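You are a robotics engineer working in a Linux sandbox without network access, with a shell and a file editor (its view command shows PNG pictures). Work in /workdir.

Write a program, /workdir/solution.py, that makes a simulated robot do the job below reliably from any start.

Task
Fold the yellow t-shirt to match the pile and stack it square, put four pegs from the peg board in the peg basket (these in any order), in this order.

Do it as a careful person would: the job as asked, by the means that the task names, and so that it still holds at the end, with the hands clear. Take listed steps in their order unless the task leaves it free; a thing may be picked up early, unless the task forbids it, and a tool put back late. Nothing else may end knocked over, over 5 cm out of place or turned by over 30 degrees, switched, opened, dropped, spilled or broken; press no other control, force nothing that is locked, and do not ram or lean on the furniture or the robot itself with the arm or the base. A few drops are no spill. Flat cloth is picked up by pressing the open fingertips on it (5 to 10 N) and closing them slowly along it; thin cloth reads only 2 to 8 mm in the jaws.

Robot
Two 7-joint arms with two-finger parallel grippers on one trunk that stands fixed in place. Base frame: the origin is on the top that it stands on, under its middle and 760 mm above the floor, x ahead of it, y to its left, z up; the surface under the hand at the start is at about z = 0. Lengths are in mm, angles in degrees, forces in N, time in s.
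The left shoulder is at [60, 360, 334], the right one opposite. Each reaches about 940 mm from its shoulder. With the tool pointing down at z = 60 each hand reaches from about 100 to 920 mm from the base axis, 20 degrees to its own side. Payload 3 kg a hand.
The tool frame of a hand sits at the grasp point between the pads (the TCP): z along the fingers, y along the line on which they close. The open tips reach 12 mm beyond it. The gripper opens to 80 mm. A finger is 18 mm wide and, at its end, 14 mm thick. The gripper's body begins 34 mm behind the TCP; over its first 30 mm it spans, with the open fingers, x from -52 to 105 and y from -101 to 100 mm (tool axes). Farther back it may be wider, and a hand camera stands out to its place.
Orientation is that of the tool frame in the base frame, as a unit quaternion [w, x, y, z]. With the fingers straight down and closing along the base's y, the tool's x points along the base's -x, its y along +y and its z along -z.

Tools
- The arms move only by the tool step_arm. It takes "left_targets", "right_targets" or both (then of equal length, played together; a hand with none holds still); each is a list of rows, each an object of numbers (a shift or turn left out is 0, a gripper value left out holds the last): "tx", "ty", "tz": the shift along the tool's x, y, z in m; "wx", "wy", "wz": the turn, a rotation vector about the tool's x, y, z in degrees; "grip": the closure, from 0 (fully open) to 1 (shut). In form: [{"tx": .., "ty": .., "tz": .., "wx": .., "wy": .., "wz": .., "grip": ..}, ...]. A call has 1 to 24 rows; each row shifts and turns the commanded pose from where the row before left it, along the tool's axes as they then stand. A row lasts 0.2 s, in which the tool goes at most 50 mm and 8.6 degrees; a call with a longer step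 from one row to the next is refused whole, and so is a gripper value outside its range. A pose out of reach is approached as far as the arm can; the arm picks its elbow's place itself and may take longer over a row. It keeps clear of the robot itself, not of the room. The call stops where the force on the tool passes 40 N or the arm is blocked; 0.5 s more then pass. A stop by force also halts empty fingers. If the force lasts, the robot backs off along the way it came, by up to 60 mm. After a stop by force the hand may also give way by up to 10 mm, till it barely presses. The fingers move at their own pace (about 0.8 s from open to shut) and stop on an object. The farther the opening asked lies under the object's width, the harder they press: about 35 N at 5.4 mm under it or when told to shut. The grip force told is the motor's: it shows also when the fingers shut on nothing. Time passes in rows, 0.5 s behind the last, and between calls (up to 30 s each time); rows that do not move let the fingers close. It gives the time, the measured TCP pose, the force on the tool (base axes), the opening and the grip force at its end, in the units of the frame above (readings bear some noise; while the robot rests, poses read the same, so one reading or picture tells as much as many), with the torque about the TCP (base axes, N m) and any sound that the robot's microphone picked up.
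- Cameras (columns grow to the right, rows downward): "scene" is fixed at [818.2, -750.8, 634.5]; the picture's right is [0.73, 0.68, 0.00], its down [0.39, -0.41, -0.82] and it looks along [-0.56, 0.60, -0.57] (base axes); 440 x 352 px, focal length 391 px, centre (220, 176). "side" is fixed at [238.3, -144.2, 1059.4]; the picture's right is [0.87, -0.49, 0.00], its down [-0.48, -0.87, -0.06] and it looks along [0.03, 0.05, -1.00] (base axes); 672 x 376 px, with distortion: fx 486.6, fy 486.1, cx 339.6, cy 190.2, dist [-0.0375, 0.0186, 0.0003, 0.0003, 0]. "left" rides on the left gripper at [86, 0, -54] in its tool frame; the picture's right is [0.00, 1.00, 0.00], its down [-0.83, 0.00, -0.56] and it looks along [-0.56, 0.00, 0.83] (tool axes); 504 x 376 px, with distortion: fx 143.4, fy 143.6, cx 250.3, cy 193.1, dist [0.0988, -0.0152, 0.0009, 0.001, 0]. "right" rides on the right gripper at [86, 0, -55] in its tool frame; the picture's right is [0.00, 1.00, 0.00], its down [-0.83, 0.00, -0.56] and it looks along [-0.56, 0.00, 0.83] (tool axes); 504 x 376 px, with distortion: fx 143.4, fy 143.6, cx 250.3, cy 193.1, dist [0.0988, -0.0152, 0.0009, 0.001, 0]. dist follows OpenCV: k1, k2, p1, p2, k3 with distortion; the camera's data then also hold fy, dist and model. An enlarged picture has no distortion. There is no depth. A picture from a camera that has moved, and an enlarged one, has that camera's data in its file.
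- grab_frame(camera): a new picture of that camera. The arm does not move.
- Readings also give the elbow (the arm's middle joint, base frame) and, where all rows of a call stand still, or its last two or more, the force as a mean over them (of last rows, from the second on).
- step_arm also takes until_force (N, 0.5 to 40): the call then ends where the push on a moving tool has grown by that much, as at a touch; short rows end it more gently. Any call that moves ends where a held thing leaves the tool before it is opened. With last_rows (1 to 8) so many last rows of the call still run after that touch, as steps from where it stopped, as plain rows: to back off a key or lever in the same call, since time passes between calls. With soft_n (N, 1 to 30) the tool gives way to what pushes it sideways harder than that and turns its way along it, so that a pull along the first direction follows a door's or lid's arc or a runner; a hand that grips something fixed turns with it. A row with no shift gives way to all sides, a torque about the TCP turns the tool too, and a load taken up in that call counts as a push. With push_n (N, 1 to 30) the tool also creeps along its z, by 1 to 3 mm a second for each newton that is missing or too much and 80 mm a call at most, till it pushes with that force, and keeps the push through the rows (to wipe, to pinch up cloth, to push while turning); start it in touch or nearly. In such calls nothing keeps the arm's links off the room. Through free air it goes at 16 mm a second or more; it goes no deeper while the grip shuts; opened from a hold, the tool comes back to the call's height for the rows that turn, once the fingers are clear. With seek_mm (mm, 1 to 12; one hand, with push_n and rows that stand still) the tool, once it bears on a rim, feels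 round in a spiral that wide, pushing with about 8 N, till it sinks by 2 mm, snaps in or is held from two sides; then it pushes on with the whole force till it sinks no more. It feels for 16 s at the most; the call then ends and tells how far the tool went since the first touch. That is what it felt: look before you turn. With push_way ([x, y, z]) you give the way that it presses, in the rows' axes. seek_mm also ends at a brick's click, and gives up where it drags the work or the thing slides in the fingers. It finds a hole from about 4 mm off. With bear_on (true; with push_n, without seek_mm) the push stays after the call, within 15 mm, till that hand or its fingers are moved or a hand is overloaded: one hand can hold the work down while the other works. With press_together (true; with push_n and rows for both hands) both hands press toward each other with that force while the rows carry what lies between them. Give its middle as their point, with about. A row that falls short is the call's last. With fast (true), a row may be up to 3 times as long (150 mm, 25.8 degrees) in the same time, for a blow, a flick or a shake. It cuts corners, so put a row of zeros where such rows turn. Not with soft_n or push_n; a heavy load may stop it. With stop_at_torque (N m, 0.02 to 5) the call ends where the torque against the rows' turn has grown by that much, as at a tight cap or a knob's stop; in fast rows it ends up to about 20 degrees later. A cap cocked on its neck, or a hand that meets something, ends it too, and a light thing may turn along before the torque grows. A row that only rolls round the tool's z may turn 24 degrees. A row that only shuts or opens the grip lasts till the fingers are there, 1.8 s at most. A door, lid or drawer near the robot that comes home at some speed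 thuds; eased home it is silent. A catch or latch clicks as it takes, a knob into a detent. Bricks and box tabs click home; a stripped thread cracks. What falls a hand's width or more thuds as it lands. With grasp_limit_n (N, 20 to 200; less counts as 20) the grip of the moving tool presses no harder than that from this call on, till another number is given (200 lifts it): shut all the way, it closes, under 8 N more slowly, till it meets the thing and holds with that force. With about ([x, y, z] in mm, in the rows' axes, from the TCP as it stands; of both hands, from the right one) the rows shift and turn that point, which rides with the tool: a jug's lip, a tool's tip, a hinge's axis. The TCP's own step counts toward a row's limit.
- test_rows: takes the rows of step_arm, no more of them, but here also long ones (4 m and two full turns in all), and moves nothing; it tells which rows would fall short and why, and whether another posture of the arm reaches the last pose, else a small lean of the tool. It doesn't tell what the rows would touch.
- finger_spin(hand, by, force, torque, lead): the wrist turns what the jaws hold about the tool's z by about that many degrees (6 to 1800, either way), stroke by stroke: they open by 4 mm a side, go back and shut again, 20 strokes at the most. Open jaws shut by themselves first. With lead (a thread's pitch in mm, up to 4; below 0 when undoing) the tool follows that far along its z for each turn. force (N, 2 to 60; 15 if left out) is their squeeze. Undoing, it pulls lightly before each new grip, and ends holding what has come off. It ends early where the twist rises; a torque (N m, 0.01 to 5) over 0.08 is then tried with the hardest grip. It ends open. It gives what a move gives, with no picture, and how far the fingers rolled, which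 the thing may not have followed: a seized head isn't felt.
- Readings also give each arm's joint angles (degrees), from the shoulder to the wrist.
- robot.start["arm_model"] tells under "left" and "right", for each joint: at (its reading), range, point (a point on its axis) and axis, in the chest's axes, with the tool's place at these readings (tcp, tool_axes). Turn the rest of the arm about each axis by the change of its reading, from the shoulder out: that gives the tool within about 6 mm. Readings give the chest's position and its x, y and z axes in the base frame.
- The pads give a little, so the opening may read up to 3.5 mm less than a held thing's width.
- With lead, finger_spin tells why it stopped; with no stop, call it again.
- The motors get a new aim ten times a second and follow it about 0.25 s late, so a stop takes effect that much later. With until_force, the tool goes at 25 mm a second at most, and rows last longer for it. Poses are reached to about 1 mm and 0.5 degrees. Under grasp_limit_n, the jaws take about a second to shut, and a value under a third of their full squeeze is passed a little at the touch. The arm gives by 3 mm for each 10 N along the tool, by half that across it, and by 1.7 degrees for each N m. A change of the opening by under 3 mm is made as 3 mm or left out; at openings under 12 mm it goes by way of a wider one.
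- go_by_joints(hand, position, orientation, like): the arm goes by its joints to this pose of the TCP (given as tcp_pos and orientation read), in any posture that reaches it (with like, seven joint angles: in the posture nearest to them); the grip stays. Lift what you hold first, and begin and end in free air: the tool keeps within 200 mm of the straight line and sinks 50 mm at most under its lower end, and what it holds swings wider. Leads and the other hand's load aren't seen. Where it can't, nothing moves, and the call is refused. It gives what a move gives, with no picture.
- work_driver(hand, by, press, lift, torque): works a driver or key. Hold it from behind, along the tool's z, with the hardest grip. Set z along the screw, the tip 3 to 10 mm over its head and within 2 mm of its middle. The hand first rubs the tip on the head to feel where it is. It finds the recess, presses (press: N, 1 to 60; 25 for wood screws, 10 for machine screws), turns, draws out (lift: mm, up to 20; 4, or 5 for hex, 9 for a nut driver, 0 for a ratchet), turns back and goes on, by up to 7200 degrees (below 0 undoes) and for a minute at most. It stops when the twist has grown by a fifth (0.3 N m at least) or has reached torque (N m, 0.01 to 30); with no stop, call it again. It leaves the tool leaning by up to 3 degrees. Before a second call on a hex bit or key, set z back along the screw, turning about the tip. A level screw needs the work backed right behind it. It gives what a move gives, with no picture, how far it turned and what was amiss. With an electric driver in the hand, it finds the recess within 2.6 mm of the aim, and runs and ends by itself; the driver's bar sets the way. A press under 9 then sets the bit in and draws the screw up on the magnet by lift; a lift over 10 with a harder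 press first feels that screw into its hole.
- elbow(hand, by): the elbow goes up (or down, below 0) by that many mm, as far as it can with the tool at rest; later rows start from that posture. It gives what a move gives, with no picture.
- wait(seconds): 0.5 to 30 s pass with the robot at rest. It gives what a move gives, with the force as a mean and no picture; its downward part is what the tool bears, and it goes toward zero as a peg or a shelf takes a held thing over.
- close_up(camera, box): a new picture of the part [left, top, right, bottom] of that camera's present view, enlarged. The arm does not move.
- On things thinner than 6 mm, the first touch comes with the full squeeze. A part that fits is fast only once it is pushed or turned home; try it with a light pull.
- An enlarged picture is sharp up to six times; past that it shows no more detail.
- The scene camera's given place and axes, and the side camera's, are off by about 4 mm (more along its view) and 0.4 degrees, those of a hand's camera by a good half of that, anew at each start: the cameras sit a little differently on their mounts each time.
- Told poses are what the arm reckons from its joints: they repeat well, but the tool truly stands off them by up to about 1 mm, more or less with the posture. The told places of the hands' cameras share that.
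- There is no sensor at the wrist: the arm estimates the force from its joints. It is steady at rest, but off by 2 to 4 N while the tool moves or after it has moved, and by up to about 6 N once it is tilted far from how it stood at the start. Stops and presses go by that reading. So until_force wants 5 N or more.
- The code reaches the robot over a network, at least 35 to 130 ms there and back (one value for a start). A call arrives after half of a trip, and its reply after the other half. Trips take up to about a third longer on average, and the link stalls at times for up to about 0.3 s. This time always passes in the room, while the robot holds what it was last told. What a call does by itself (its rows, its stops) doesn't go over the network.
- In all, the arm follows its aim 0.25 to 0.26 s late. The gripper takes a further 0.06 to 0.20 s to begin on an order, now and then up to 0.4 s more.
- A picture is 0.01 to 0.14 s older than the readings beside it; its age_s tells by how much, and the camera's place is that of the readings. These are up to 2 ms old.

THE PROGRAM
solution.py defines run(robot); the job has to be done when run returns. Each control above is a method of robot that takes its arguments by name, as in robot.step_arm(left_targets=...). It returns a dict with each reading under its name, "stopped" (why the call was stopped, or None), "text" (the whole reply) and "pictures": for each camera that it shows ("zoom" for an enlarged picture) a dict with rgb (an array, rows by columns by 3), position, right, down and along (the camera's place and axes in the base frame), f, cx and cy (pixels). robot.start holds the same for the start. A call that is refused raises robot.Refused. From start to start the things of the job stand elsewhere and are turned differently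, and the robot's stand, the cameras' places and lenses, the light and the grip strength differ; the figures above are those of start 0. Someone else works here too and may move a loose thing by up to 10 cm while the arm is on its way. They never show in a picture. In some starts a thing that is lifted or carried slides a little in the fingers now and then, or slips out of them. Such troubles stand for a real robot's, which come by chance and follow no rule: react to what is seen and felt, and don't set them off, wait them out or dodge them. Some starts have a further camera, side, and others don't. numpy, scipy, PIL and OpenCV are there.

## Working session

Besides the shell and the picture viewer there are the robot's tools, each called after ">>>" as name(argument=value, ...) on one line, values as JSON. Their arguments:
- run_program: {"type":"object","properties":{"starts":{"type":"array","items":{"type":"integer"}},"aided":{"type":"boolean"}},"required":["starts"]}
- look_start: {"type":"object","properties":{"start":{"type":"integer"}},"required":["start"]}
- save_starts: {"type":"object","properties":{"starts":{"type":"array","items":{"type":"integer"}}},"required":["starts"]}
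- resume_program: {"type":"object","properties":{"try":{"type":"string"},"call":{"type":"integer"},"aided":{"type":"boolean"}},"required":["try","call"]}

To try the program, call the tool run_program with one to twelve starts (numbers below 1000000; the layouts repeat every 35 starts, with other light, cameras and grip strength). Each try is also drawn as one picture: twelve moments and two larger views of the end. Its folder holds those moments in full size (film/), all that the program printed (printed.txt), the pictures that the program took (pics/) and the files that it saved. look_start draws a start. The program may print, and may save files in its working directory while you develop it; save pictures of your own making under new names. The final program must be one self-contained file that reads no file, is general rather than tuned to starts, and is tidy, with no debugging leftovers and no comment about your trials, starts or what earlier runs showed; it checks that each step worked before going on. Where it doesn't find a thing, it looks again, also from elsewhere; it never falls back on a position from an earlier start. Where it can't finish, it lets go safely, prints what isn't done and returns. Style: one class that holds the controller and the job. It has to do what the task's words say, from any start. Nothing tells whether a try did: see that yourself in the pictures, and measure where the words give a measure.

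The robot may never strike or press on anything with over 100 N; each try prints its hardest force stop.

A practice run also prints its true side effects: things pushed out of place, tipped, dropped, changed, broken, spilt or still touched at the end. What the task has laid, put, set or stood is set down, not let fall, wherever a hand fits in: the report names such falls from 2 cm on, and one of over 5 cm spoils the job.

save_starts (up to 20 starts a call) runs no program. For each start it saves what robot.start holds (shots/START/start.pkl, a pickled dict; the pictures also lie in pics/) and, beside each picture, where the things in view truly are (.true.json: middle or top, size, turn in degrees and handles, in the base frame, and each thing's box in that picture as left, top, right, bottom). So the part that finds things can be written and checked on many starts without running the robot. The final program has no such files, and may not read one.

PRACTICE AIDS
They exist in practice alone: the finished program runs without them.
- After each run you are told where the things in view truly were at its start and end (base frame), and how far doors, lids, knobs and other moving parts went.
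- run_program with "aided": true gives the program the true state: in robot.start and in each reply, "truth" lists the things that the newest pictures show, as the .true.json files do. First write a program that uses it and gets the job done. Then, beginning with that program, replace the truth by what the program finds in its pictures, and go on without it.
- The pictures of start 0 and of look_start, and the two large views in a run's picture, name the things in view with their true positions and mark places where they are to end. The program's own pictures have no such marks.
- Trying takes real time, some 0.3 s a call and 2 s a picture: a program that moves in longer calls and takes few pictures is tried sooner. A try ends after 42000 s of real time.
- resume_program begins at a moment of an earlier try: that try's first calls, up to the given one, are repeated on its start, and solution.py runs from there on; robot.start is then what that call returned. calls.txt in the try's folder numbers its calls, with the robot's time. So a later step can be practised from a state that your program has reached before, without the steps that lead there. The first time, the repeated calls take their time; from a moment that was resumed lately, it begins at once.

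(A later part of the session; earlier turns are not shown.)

View /workdir/tmp/o.jpg

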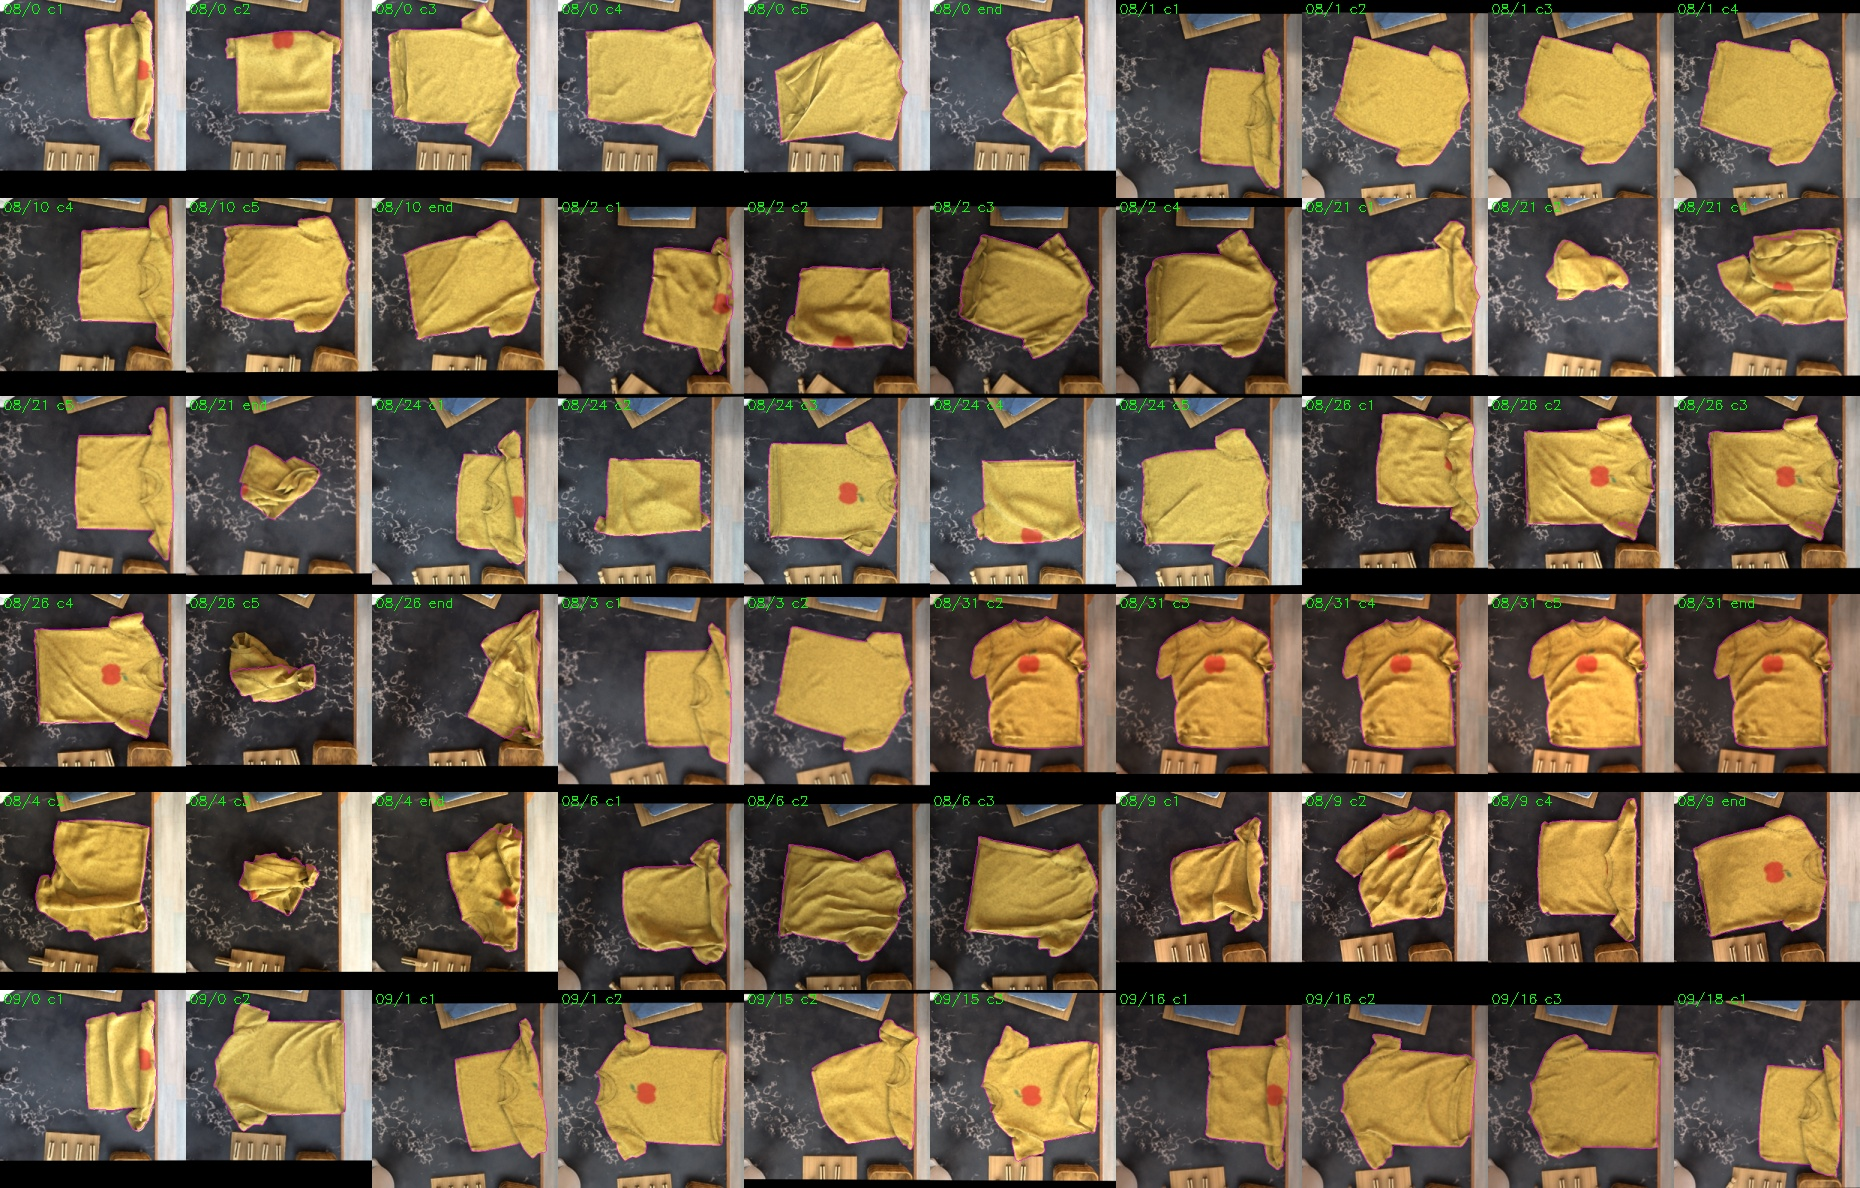

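```bash
cd /workdir; cat src/a_geo.py
```

```text
"""Folds the yellow t-shirt and stacks it on its pile, then puts the four pegs in their basket.

The shirt is shaken out and laid face down with its collar away from the robot. Its sides are folded in, it is
lifted by the shoulders, and it is laid on the pile in one to-and-fro stroke that folds it in half, collar on top.
Everything is found in pictures of the hand cameras, redrawn as plans of the table. Units are mm and degrees.
"""
import itertools

import cv2
import numpy as np
from numpy.linalg import norm
from scipy import ndimage as ndi
from scipy.spatial.transform import Rotation

HANDS = ('left', 'right')
SIDE = {'left': 1.0, 'right': -1.0}
OTHER = {'left': 'right', 'right': 'left'}
SHOULDER = {'left': np.array([60.0, 360.0]), 'right': np.array([60.0, -360.0])}
SHOULDER_HEIGHT = 334
WRIST_SPAN = (222, 690)
BODY = np.array([(x, y, -34) for x in (-40, 0, 40) for y in (-100, -50, 0, 50, 100)]
                + [(x, y, -38) for x in (75, 105) for y in (-25, 25)], float)

CELL = 2.0
ORIGIN = np.array([-40.0, -600.0])
GRID = np.dstack(np.meshgrid(ORIGIN[0] + CELL * np.arange(400), ORIGIN[1] + CELL * np.arange(600)))
X, Y = GRID[..., 0], GRID[..., 1]

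FOLD = 91
PILE_TOP = 52
PILE_SIZE = np.array([224.0, 184.0])
BASKET_HALF = np.array([75.0, 65.0])
RIM = 50


def unit(v):
    return np.asarray(v, float) / max(norm(v), 1e-9)


def heading(deg):
    return np.array([np.cos(np.radians(deg)), np.sin(np.radians(deg))])


def axes(deg):
    return np.array([heading(deg), heading(deg + 90)])


def angle(v):
    return float(np.degrees(np.arctan2(v[1], v[0])))


def wrap(deg, near=0.0, period=360):
    return near + (deg - near + period / 2) % period - period / 2


def at(xy, z):
    return np.array([xy[0], xy[1], z], float)


def box(middle, half_x, half_y):
    return [at(np.add(middle, (x, y)), 0) for x in (-half_x, half_x) for y in (-half_y, half_y)]


def attitude(yaw, lean):
    """Tool axes for fingers that point down, turned by yaw and leaning toward the level vector lean."""
    turn = Rotation.from_rotvec([lean[1], -lean[0], 0], degrees=True) * Rotation.from_euler('z', yaw, degrees=True)
    return turn.as_matrix() @ np.diag([-1.0, 1.0, -1.0])


def strain(hand, pos, lean):
    """By how much a pose puts the wrist too near to its shoulder or too far from it."""
    fingers = attitude(0, lean)[:, 2]
    flange = np.asarray(pos, float) - at(SHOULDER[hand], SHOULDER_HEIGHT) - 207 * fingers
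    level = at(flange, 0)
    span = norm(flange - 88 * unit(level - fingers * (level @ fingers)))
    return max(WRIST_SPAN[0] - span, span - WRIST_SPAN[1], 0)


def reachable(hand, pos, lean=(0, 0), way=None):
    """The lean nearest to the given one, changed along way, with which the arm reaches pos."""
    way = unit(pos[:2] - SHOULDER[hand]) if way is None else way
    leans = [np.asarray(lean, float) + k * way for k in sorted(range(-40, 41), key=abs)]
    easy = next((tried for tried in leans if strain(hand, pos, tried) == 0), None)
    return min(leans, key=lambda tried: strain(hand, pos, tried)) if easy is None else easy


def project(pic, points):
    d = np.asarray(points, float) - pic['position']
    depth = d @ pic['along']
    depth = np.where(depth > 1.0, depth, np.nan)
    x, y = d @ pic['right'] / depth, d @ pic['down'] / depth
    if pic.get('dist') is not None:
        k1, k2, _, _, k3 = pic['dist']
        r = np.minimum(x * x + y * y, 4.5)
        x, y = np.array([x, y]) * (1 + r * (k1 + r * (k2 + r * k3)))
    return np.stack([pic['cx'] + pic['f'] * x, pic['cy'] + pic.get('fy', pic['f']) * y], -1)


def flatten(pic, z, grid=GRID):
    """A picture redrawn as a plan of the level z, and which of the plan's cells it shows."""
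    uv = project(pic, np.dstack([grid, np.full(grid.shape[:2], float(z))]))
    u, v = np.moveaxis(np.nan_to_num(uv, nan=-9.0).astype(np.float32) - 0.5, 2, 0)
    height, width = pic['rgb'].shape[:2]
    seen = (u >= 0) & (u <= width - 1) & (v >= 0) & (v <= height - 1)
    return cv2.remap(pic['rgb'], u.copy(), v.copy(), cv2.INTER_LINEAR).astype(np.float32), seen


def tones(image, seen):
    """Warm cells (wood, the shirt), blue cells, and a hue that runs from red (0) over wood to yellow (0.75)."""
    bright = image.max(2)
    table = np.median(image[seen & (bright <= np.percentile(bright[seen], 25))], 0) + 8
    r, g, b = np.moveaxis(cv2.GaussianBlur(image, (0, 0), 0.6) / (table / table.mean()) ** 0.7, 2, 0)
    level = table.mean() - 8
    warm = seen & (r - b > 0.36 * r) & (r - b > 0.45 * level + 8)
    blue = seen & (b - r > 0.22 * b) & (b > 1.3 * level + 10)
    hue = ndi.gaussian_filter((g - b) * warm, 1) / np.maximum(ndi.gaussian_filter((r - b) * warm, 1), 1)
    return warm, blue, hue


def disc(mm):
    n = 2 * int(round(mm / CELL)) + 1
    return cv2.getStructuringElement(cv2.MORPH_ELLIPSE, (n, n))


def grow(mask, *steps):
    for mm in steps:
        mask = (cv2.dilate if mm > 0 else cv2.erode)(mask.astype(np.uint8), disc(abs(mm))) > 0
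    return mask


def area(mask):
    return float(mask.sum()) * CELL ** 2


def parts(mask, least):
    """The connected parts of a mask that have at least that area, the largest first."""
    labels, n = ndi.label(mask)
    sizes = np.bincount(labels.ravel(), minlength=n + 1)[1:] * CELL ** 2
    return [ndi.binary_fill_holes(labels == i + 1) for i in np.argsort(-sizes) if sizes[i] >= least]


def sample(plan, points):
    cells = (np.asarray(points, float) - ORIGIN) / CELL
    values = ndi.map_coordinates(plan.astype(np.float32), cells.reshape(-1, 2).T[::-1], order=1)
    return values.reshape(cells.shape[:-1])


def window(mask, origin, direction, lengths, widths):
    """A mask sampled in a turned frame: one row for each length along the direction, one column for each width."""
    return sample(mask, origin + np.dstack(np.meshgrid(lengths, widths, indexing='ij')) @ axes(direction)) > 0.5


def outline(mask):
    rings = cv2.findContours(mask.astype(np.uint8), cv2.RETR_EXTERNAL, cv2.CHAIN_APPROX_NONE)[0]
    return max(rings, key=len)[:, 0] * CELL + ORIGIN


def inward(mask, tip, depth):
    points = GRID[mask]
    return tip + depth * unit(points[norm(points - tip, axis=1) < 42].mean(0) - tip)


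def corners(mask, radius=30):
    """Convex corners of a shape, each with the share of a disc round it that the shape fills."""
    ring, kernel = outline(mask), disc(radius).astype(np.float32)
    filled = sample(cv2.filter2D(mask.astype(np.float32), -1, kernel / kernel.sum()), ring)
    found = []
    for i in np.argsort(filled):
        if filled[i] < 0.43 and filled[i] <= filled[norm(ring - ring[i], axis=1) < radius].min():
            if all(norm(ring[i] - tip) > radius for tip, _ in found):
                found.append((ring[i], filled[i]))
    return found


def rectangle(mask, near, span):
    """Middle, direction and size of the rectangle that a shape's sides follow."""
    points, ring, fits = GRID[mask], outline(mask), []
    for direction in near + np.arange(-span, span + 0.1, 0.5):
        low, high = np.percentile(points @ axes(direction).T, [5, 95], axis=0)
        middle, half = (low + high) / 2, (high - low) / 1.8
        miss = np.minimum(abs((abs(ring @ axes(direction).T - middle) - half).max(1)), 10).mean()
        fits.append((miss, middle @ axes(direction), direction, 2 * half))
    return min(fits, key=lambda fit: fit[0])[1:]


def straight_ends(mask):
    """Pairs of corners that could end the hem: how unlike it they are, the corners, the way into the shirt."""
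    for (p, sharp_p), (q, sharp_q) in itertools.combinations(corners(mask), 2):
        half, middle, way = norm(p - q) / 2, (p + q) / 2, angle(p - q) + 90
        if not 108 < half < 168:
            continue
        way += 180 * ((GRID[mask].mean(0) - middle) @ heading(way) < 0)
        inside = window(mask, middle, way, np.arange(14, 130, 8), np.linspace(14 - half, half - 14, 20)).mean()
        before = window(mask, middle, way, np.arange(-60, -22, 6), np.linspace(-half, half, 20)).mean()
        beside = max(window(mask, middle, way, np.arange(0, 130, 8), side * np.arange(175, 215, 5)).mean()
                     for side in (-1, 1))
        unlike = 1 - inside + before + beside + max(sharp_p + sharp_q - 0.6, 0) + abs(2 * half - 295) / 500
        yield unlike, p, q, way


def pattern(mask, hem, way):
    """A spread shirt's hem middle and neck, its width, and how badly its far end fits a collar between shoulders."""
    lengths, widths = np.arange(-40, 480, CELL), np.arange(-260, 261, CELL)
    trunk = np.arange(30, 201, CELL)
    for _ in range(2):
        rows = window(mask, hem, way, trunk, widths)
        low, high = widths[rows.argmax(1)], widths[::-1][rows[:, ::-1].argmax(1)]
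        slope, shift = np.polyfit(trunk, (low + high) / 2, 1)
        hem, way = hem + shift * heading(way + 90), way + np.degrees(np.arctan(slope))
    shape = window(mask, hem, way, lengths, widths)
    near, far = lengths[shape.argmax(0)], lengths[::-1][shape[::-1].argmax(0)] * shape.any(0)
    fits = []
    for shift, tilt in itertools.product(range(-50, 51, 2), np.arange(-0.15, 0.16, 0.05)):
        span = abs(widths - shift) < 100
        u = widths[span] - shift
        rest = far[span] - tilt * u - np.interp(abs(u), [0, 25, 46, 60, 100], [0, 1, 9, -3, -17])
        fits.append((np.minimum(abs(rest - np.median(rest)), 15).mean() + 3 * abs(tilt), np.median(rest), shift))
    misfit, length, shift = min(fits)
    return dict(hem=hem + np.median(near[abs(widths) < 110]) * heading(way), neck=hem + (length, shift) @ axes(way),
                width=np.median(high - low), skew=shift, misfit=misfit)


def patch(middle, radius, step):
    ticks = np.arange(-radius, radius + step / 2, step)
    return np.dstack(np.meshgrid(middle[0] + ticks, middle[1] + ticks))


def find_basket(pic, near, radius, directions, edge):
    """Middle and long direction of the basket's rim, or None."""
    grid, eye = patch(near, radius + 100, CELL), pic['position']
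    image, seen = flatten(pic, RIM, grid)
    on_table = eye[0] + (grid[..., 0] - eye[0]) * eye[2] / (eye[2] - RIM) < edge - 7
    warm, _, hue = tones(image, seen)
    woven = np.where(seen & on_table, warm * 2.0 - 1, 0).astype(np.float32)
    fits = []
    for direction in directions:
        out = norm(np.maximum(abs(patch((0, 0), 110, CELL) @ axes(direction).T) - (BASKET_HALF - 20), 0), axis=2) - 20
        zones = (0.5, out < 0), (1, abs(out + 4) < 4), (-1, abs(out - 4) < 4)
        kernel = sum(weight * zone / zone.sum() for weight, zone in zones).astype(np.float32)
        score = cv2.filter2D(woven, -1, kernel, borderType=cv2.BORDER_CONSTANT)
        score[norm(grid - near, axis=2) > radius] = 0
        cell = np.unravel_index(score.argmax(), score.shape)
        fits.append((score[cell], grid[cell], direction))
    score, middle, direction = max(fits, key=lambda fit: fit[0])
    return (middle, direction) if score > 1.2 else None


def find_pegs(pic, grid, free, directions):
    """Pale bars of a peg's size on the free cells of a plan: (contrast, middle, direction), the clearest first."""
    step = grid[0, 1, 0] - grid[0, 0, 0]
    image, seen = flatten(pic, 22, grid)
    if not (seen & free).any():
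        return []
    wood = tones(image, seen)[0] & free
    if wood.sum() * step ** 2 < 600:
        return []
    _, green, blue = np.moveaxis(np.log(image + 4), 2, 0)
    tint = np.clip((green - blue) / np.median((green - blue)[wood]) * 5 - 1.2, 0, 1)
    ground = np.median(blue[wood] if wood.sum() * step ** 2 > 7000 else blue[seen & free])
    pale = (np.clip(blue - ground, 0, 0.55) * tint * free).astype(np.float32)
    pale = cv2.morphologyEx(pale, cv2.MORPH_CLOSE, disc(4 * CELL / step))

    def mean(frame, length, width):
        inside = np.minimum(frame - (length[0], width[0]), (length[1], width[1]) - frame)
        kernel = np.clip(inside / step + 0.5, 0, 1).prod(2).astype(np.float32)
        return cv2.filter2D(pale, -1, kernel / kernel.sum(), borderType=cv2.BORDER_CONSTANT)

    scores = []
    for direction in directions:
        frame = patch((0, 0), 60, step) @ axes(direction).T
        steps = [mean(frame, third, (-7, 7)) - np.maximum(mean(frame, third, (-18, -11)), mean(frame, third, (11, 18)))
                 for third in ((-42, -14), (-14, 14), (14, 42))]
        steps += [mean(frame, end, (-7, 7)) - mean(frame, past, (-7, 7))
                  for end, past in (((30, 42), (47, 56)), ((-42, -30), (-56, -47)))]
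        scores.append(0.6 * np.mean(steps, 0) + 0.4 * np.min(steps, 0))
    best, turn, found = np.max(scores, 0), np.argmax(scores, 0), []
    while best.max() > 0.17:
        cell = np.unravel_index(best.argmax(), best.shape)
        found.append((best[cell], grid[cell], directions[turn[cell]]))
        best[(abs((grid - grid[cell]) @ axes(found[-1][2]).T) < (60, 20)).all(2)] = 0
    return found
```

```bash
cd /workdir; cat dev/core.py; cat dev/dbg.py; cat dev/key.py
```

```text
import numpy as np
import cv2
from scipy import ndimage as ndi
from scipy.spatial.transform import Rotation as Rot

HANDS = ('left', 'right')
SIDE = {'left': 1.0, 'right': -1.0}
OTHER = {'left': 'right', 'right': 'left'}
SHOULDER = {'left': np.array([60.0, 360.0]), 'right': np.array([60.0, -360.0])}
CELL = 2.0
ORIGIN = np.array([-40.0, -600.0])
GRID = np.dstack(np.meshgrid(ORIGIN[0] + CELL * np.arange(400), ORIGIN[1] + CELL * np.arange(600)))
norm = np.linalg.norm


def unit(v):
    v = np.asarray(v, float)
    return v / max(norm(v), 1e-9)


def heading(deg):
    return np.array([np.cos(np.radians(deg)), np.sin(np.radians(deg))])


def angle(v):
    return float(np.degrees(np.arctan2(v[1], v[0])))


def wrap(deg, near=0.0, period=360):
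    return near + (deg - near + period / 2) % period - period / 2


def at(xy, z):
    return np.array([xy[0], xy[1], z], float)


def disc(mm):
    n = 2 * int(round(mm / CELL)) + 1
    return cv2.getStructuringElement(cv2.MORPH_ELLIPSE, (n, n))


def grow(mask, mm):
    op = cv2.dilate if mm > 0 else cv2.erode
    return op(mask.astype(np.uint8), disc(abs(mm))) > 0


def parts(mask, least=0.0):
    labels, n = ndi.label(mask)
    sizes = np.bincount(labels.ravel(), minlength=n + 1)[1:] * CELL ** 2
    return [labels == i + 1 for i in np.argsort(-sizes) if sizes[i] >= least]


def sample(plan, points):
    cells = (np.asarray(points, float) - ORIGIN) / CELL
    return ndi.map_coordinates(plan.astype(np.float32), [np.atleast_1d(cells[..., 1]), np.atleast_1d(cells[..., 0])],
                               order=1).reshape(cells.shape[:-1])


def outline(mask):
    rings = cv2.findContours(mask.astype(np.uint8), cv2.RETR_EXTERNAL, cv2.CHAIN_APPROX_NONE)[0]
    return max(rings, key=len)[:, 0] * CELL + ORIGIN


def corners(mask, radius=30):
    """Convex corners of a shape: (tip, unit vector inward, share of a disc round the tip that is filled)."""
    ring, kernel = outline(mask), disc(radius).astype(np.float32)
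    filled = sample(cv2.filter2D(mask.astype(np.float32), -1, kernel / kernel.sum()), ring)
    found, points = [], GRID[mask]
    for i in np.argsort(filled):
        if filled[i] < 0.43 and filled[i] <= filled[norm(ring - ring[i], axis=1) < radius].min():
            if all(norm(ring[i] - c[0]) > radius for c in found):
                near = points[norm(points - ring[i], axis=1) < 1.3 * radius]
                found.append((ring[i], unit(near.mean(0) - ring[i]), filled[i]))
    return found


def rectangle(mask, near, span=25):
    """Middle, direction, length and width of the rectangle that a shape's sides follow."""
    points, ring, best = GRID[mask], outline(mask), None
    for a in near + np.arange(-span, span + 0.1, 0.5):
        axes = np.array([heading(a), heading(a + 90)])
        low, high = np.percentile(points @ axes.T, [5, 95], axis=0)
        middle, half = (low + high) / 2, (high - low) / 1.8
        miss = np.minimum(abs((abs(ring @ axes.T - middle) - half).max(1)), 10).mean()
        if best is None or miss < best[0]:
            best = miss, middle @ axes, a, 2 * half[0], 2 * half[1]
    return best[1:]


def project(pic, points):
    d = np.asarray(points, float) - pic['position']
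    depth = d @ pic['along']
    depth = np.where(depth > 1.0, depth, np.nan)
    x, y = d @ pic['right'] / depth, d @ pic['down'] / depth
    if pic.get('dist') is not None:
        k1, k2, p1, p2, k3 = pic['dist']
        r = x * x + y * y
        k = np.where(r < 4.5, 1 + r * (k1 + r * (k2 + r * k3)), np.nan)
        x, y = x * k + 2 * p1 * x * y + p2 * (r + 2 * x * x), y * k + p1 * (r + 2 * y * y) + 2 * p2 * x * y
    return np.stack([pic['cx'] + pic['f'] * x, pic['cy'] + pic.get('fy', pic['f']) * y], -1)


def flatten(pic, z, grid=GRID):
    uv = project(pic, np.dstack([grid, np.full(grid.shape[:2], float(z))]))
    uv = np.nan_to_num(uv, nan=-9.0).astype(np.float32) - 0.5
    h, w = pic['rgb'].shape[:2]
    seen = (uv[..., 0] >= 0) & (uv[..., 0] <= w - 1) & (uv[..., 1] >= 0) & (uv[..., 1] <= h - 1)
    return cv2.remap(pic['rgb'], uv[..., 0], uv[..., 1], cv2.INTER_LINEAR).astype(np.float32), seen


class Trouble(Exception):
    pass


def attitude(yaw, lean):
    """Tool axes for fingers that point down, turned by yaw and leaning toward the level vector lean (degrees)."""
    turn = Rot.from_rotvec([lean[1], -lean[0], 0], degrees=True) * Rot.from_euler('z', yaw, degrees=True)
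    return turn.as_matrix() @ np.diag([-1.0, 1.0, -1.0])


def reachable(hand, pos, lean=(0, 0), way=None):
    """The lean nearest to the given one that keeps the wrist neither too near to its shoulder nor too far."""
    out = np.asarray(pos, float) - at(SHOULDER[hand], 334)
    way = unit(out[:2]) if way is None else way
    best = None
    for k in sorted(range(-40, 41), key=abs):
        tried = np.asarray(lean, float) + k * way
        fingers = attitude(0, tried)[:, 2]
        flange = out - 207 * fingers
        level = at(flange, 0)
        span = norm(flange - 88 * unit(level - fingers * (level @ fingers)))
        miss = max(222 - span, span - 690, 0)
        if miss == 0:
            return tried
        if best is None or miss < best[0]:
            best = miss, tried
    return best[1]


class Base:
    def __init__(self, robot):
        self.robot = robot
        self.pose, self.yaw, self.lean = {}, {}, {}
        self.read(robot.start)

    def note(self, *a): pass
    def keep(self, *a, **k): pass

    def read(self, reply):
        self.reading = reply
        for h in HANDS:
            w, x, y, z = reply[h + '_orientation']
            R = Rot.from_quat([x, y, z, w]).as_matrix()
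            self.pose[h] = (np.array(reply[h + '_tcp_pos'], float), R)
            self.lean[h] = unit(R[:2, 2]) * np.degrees(np.arccos(np.clip(-R[2, 2], -1, 1)))
            level = R[:, 1] @ attitude(0, self.lean[h])
            self.yaw[h] = wrap(angle([level[1], level[0]]), -SIDE[h] * 90)

    def tcp(self, hand):
        return self.pose[hand][0]

    def go(self, *legs, **options):
        """Each leg: {hand: dict(pos, yaw, lean, grip), 'speed': mm/s, 'rows': least}."""
        hands = [h for h in HANDS if any(h in leg for leg in legs)]
        tracks = {h: [] for h in hands}
        now = {h: np.r_[self.tcp(h), self.yaw[h], self.lean[h]] for h in hands}
        for leg in legs:
            goals, n = dict(now), leg.get('rows', 1)
            for h in hands:
                goal = leg.get(h, {})
                if 'pos' in goal:
                    goals[h] = np.r_[goal['pos'], goal.get('yaw', now[h][3]), reachable(h, goal['pos'], goal.get('lean', (0, 0)))]
                step = goals[h] - now[h]
                n = max(n, norm(step[:3]) / (0.2 * leg.get('speed', 450)), norm(step[3:]) / 17)
            n = int(np.ceil(n))
            for h in hands:
                for k in range(1, n + 1):
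                    row = now[h] + (goals[h] - now[h]) * k / n
                    lean = reachable(h, row[:3], row[4:]) if norm(goals[h] - now[h]) > 0 else row[4:]
                    tracks[h].append((row[:3], attitude(row[3], lean), leg.get(h, {}).get('grip')))
            now = goals
        self.play(tracks, **options)

    def play(self, tracks, **options):
        total = len(next(iter(tracks.values())))
        for first in range(0, total, 24):
            args, goals = dict(options), {}
            for h, track in tracks.items():
                p, R = self.pose[h]
                rows = args[h + '_targets'] = []
                for q, Q, grip in track[first:first + 24]:
                    shift = R.T @ (q - p) / 1000
                    turn = Rot.from_matrix(R.T @ Q).as_rotvec(degrees=True)
                    if norm(shift) > 0.049 or norm(turn) > 8.4:
                        args['fast'] = True
                    rows.append(dict(zip(('tx', 'ty', 'tz', 'wx', 'wy', 'wz'), np.round(np.r_[shift, turn], 7).tolist())))
                    if grip is not None:
                        rows[-1]['grip'] = float(grip)
                    p, R = q, Q
                goals[h] = p
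            self.read(self.robot.step_arm(**args))
            self.note('step', {k: v for k, v in args.items() if 'targets' not in k}, len(rows), goals)
            stopped = self.reading['stopped']
            if stopped and 'until_force' in options and 'as was asked' in stopped:
                return
            if stopped:
                raise Trouble(stopped)
            if 'push_n' not in options and any(norm(self.tcp(h) - goals[h]) > 15 for h in tracks):
                raise Trouble('an arm fell short of its goal')

    def repose(self, hand, pos, yaw, lean=(0, 0), **_):
        """Go to a pose by the joints, ending with the elbow upright."""
        bearing = angle(np.asarray(pos[:2]) - SHOULDER[hand])
        like = [-SIDE[hand] * bearing, 15, 0, 125, 0, 50, SIDE[hand] * (yaw - bearing)]
        x, y, z, w = Rot.from_matrix(attitude(yaw, reachable(hand, pos, lean))).as_quat()
        try:
            self.read(self.robot.go_by_joints(hand=hand, position=[float(v) for v in pos],
                                              orientation=[float(v) for v in (w, x, y, z)], like=[float(v) for v in like]))
            self.note('step', 'joints', hand, {hand: pos})
        except self.robot.Refused as why:
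            self.note('refused', hand, str(why))
        return norm(self.tcp(hand) - pos) < 15

    def travel(self, *legs):
        """Move empty hands through free air, and mend an arm's posture if it has twisted."""
        goals = {h: legs[-1][h] for h in HANDS if h in legs[-1]}
        try:
            self.go(*legs)
        except Trouble:
            if self.reading['stopped']:
                raise
        for _ in range(2):
            for h, goal in goals.items():
                joints = self.reading[h + '_joint angles']
                if norm(self.tcp(h) - goal['pos']) > 15 or abs(joints[2]) > 75 or abs(joints[4]) > 75:
                    self.repose(h, **goal)
            if all(norm(self.tcp(h) - goal['pos']) <= 15 for h, goal in goals.items()):
                return
        raise Trouble('a hand cannot get to its place')

    def photo(self, hand, points):
        p, R = self.pose[hand]
        lens = self.robot.start['pictures'][hand]
        cam = dict(lens, position=p + R @ [86, 0, -54.5], right=R @ [0, 1, 0], down=R @ [-0.827, 0, -0.562], along=R @ [-0.562, 0, 0.827])
        uv = project(cam, points)
        low = np.clip(np.nanmin(uv, 0), 2, [440, 260])
        high = np.clip(np.nanmax(uv, 0), low + 40, [502, 330])
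        reply = self.robot.close_up(camera=hand, box=[int(v) for v in (*low, *high)])
        self.truth = reply.get('truth')
        return reply['pictures']['zoom']

    @staticmethod
    def tones(image, seen):
        bright = image.max(2)
        dark = seen & (bright < np.percentile(bright[seen], 25))
        table = np.median(image[dark], 0) + 8
        cast = (table / table.mean()) ** 0.7
        r, g, b = np.moveaxis(cv2.GaussianBlur(image, (0, 0), 0.6) / cast, 2, 0)
        level = table.mean() - 8
        warm = seen & (r - b > 0.36 * r) & (r - b > 0.45 * level + 8)
        blue = seen & (b - r > 0.22 * b) & (b > 1.3 * level + 10)
        return warm, blue, (g - b) / np.maximum(r - b, 1)
import time, pickle
class Debug:
    t0 = time.time(); k = 0; truth = None; known = None
    def note(s, *a):
        r = s.reading
        f = lambda v: ' '.join('%.0f' % x for x in v)
        with open('log.txt', 'a') as o:
            if a[0] == 'step':
                goals = a[-1]
                print('[%4.0f|%5.1f]' % (time.time()-s.t0, r['time_s']), *a[1:-1], *['%s %s (%s) F %s w%.1f g%.0f j%d/%d' % (h[0].upper(), f(r[h+'_tcp_pos']), f(np.array(goals[h])-r[h+'_tcp_pos']), f(r[h+'_ft_force']), r[h+'_gripper_width'], r[h+'_grip_force'], *r[h+'_joint angles'][1:3]) for h in goals], file=o)
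                std = tuple(k+':' for k in r)
                extra = [l for l in r['text'].split('\n') if l.strip() and not l.startswith(std) and not l.startswith(('chest', 'truth', 'stops so far'))]
                if extra: print('      ', str(extra)[:500], file=o)
                with open('joints.txt', 'a') as j: print(r['time_s'], r['left_joint angles'], r['right_joint angles'], file=j)
            else: print('   ', *[np.round(x, 1).tolist() if isinstance(x, (np.ndarray, float)) else x for x in a], file=o)
    def thing(s, name):
        for t in s.truth or []:
            if t['name'].startswith(name) and 'centre' in t: return t
    def keep(s, name, pic=None, image=None, mask=None, marks=(), lines=(), **more):
        s.k += 1; name = '%02d_%s' % (s.k, name)
        pickle.dump(dict(pic=pic, truth=s.truth, mask=None if mask is None else np.packbits(mask), marks=marks, lines=lines, time=s.reading['time_s'], edge=getattr(s, 'edge', None), things=np.packbits(s.things) if hasattr(s, 'things') else None, **more), open(name+'.pkl', 'wb'))
        t = s.thing('yellow')
        if t: s.note('truth', name, t['own_corners'], t['neck'], t['lies_open'], t['top_z'])
        if image is None:
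            cv2.imwrite(name+'.jpg', pic['rgb'][:, :, ::-1]); return
        im = np.ascontiguousarray(np.clip(image, 0, 255).astype(np.uint8)[:, :, ::-1])
        px = lambda p: tuple(int(round(v)) for v in (np.array(p[:2])-ORIGIN)/CELL)
        if mask is not None: cv2.drawContours(im, cv2.findContours(mask.astype(np.uint8), 0, 1)[0], -1, (255, 0, 255), 1)
        for l in lines: cv2.polylines(im, [np.array([px(p) for p in l])], True, (255, 255, 0), 1)
        if t:
            for p, c in zip(t['own_corners']+[t['neck']], [(0,0,255),(0,0,255),(0,255,0),(0,255,0),(255,255,255)]): cv2.circle(im, px(p), 3, c, -1)
        for p in marks: cv2.drawMarker(im, px(p), (255, 0, 0), 0, 12, 2)
        ys = GRID[mask][:, 1] if mask is not None and mask.any() else np.zeros(1)
        top = int(np.clip((1200-600-ys.mean())/2-160, 0, 280))
        cv2.imwrite(name+'.jpg', im[::-1][top:top+320, 50:360])
    def snap(s, name, cam='scene'):
        r = s.robot.grab_frame(camera=cam); s.truth = r.get('truth'); s.keep(name, r['pictures'][cam])
KEY = {(6655,3892):0,(5560,3978):1,(4828,4303):2,(5958,4755):3,(5554,4000):4,(5540,4480):5,(5354,4770):6,(5565,4172):7,(5980,4019):8,(5576,3986):9,(5560,3510):10,(6035,3387):11,(5674,3504):12,(5565,4361):13,(5573,3300):14,(5537,3963):15,(5491,4652):16,(5581,3605):17,(5299,4624):18,(5424,4027):19,(5893,4581):20,(5744,4000):21,(5497,4189):22,(4841,4038):23,(5576,4481):24,(5571,4023):25,(6212,4252):26,(5587,4617):27,(6020,4673):28,(4849,4803):29,(4844,3739):30,(4854,3889):31,(5780,4719):32,(5569,3618):33,(4847,3440):34,(6262,4219):35,(4846,4283):36,(5915,5090):37,(6641,4588):38,(6535,4043):39}
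```

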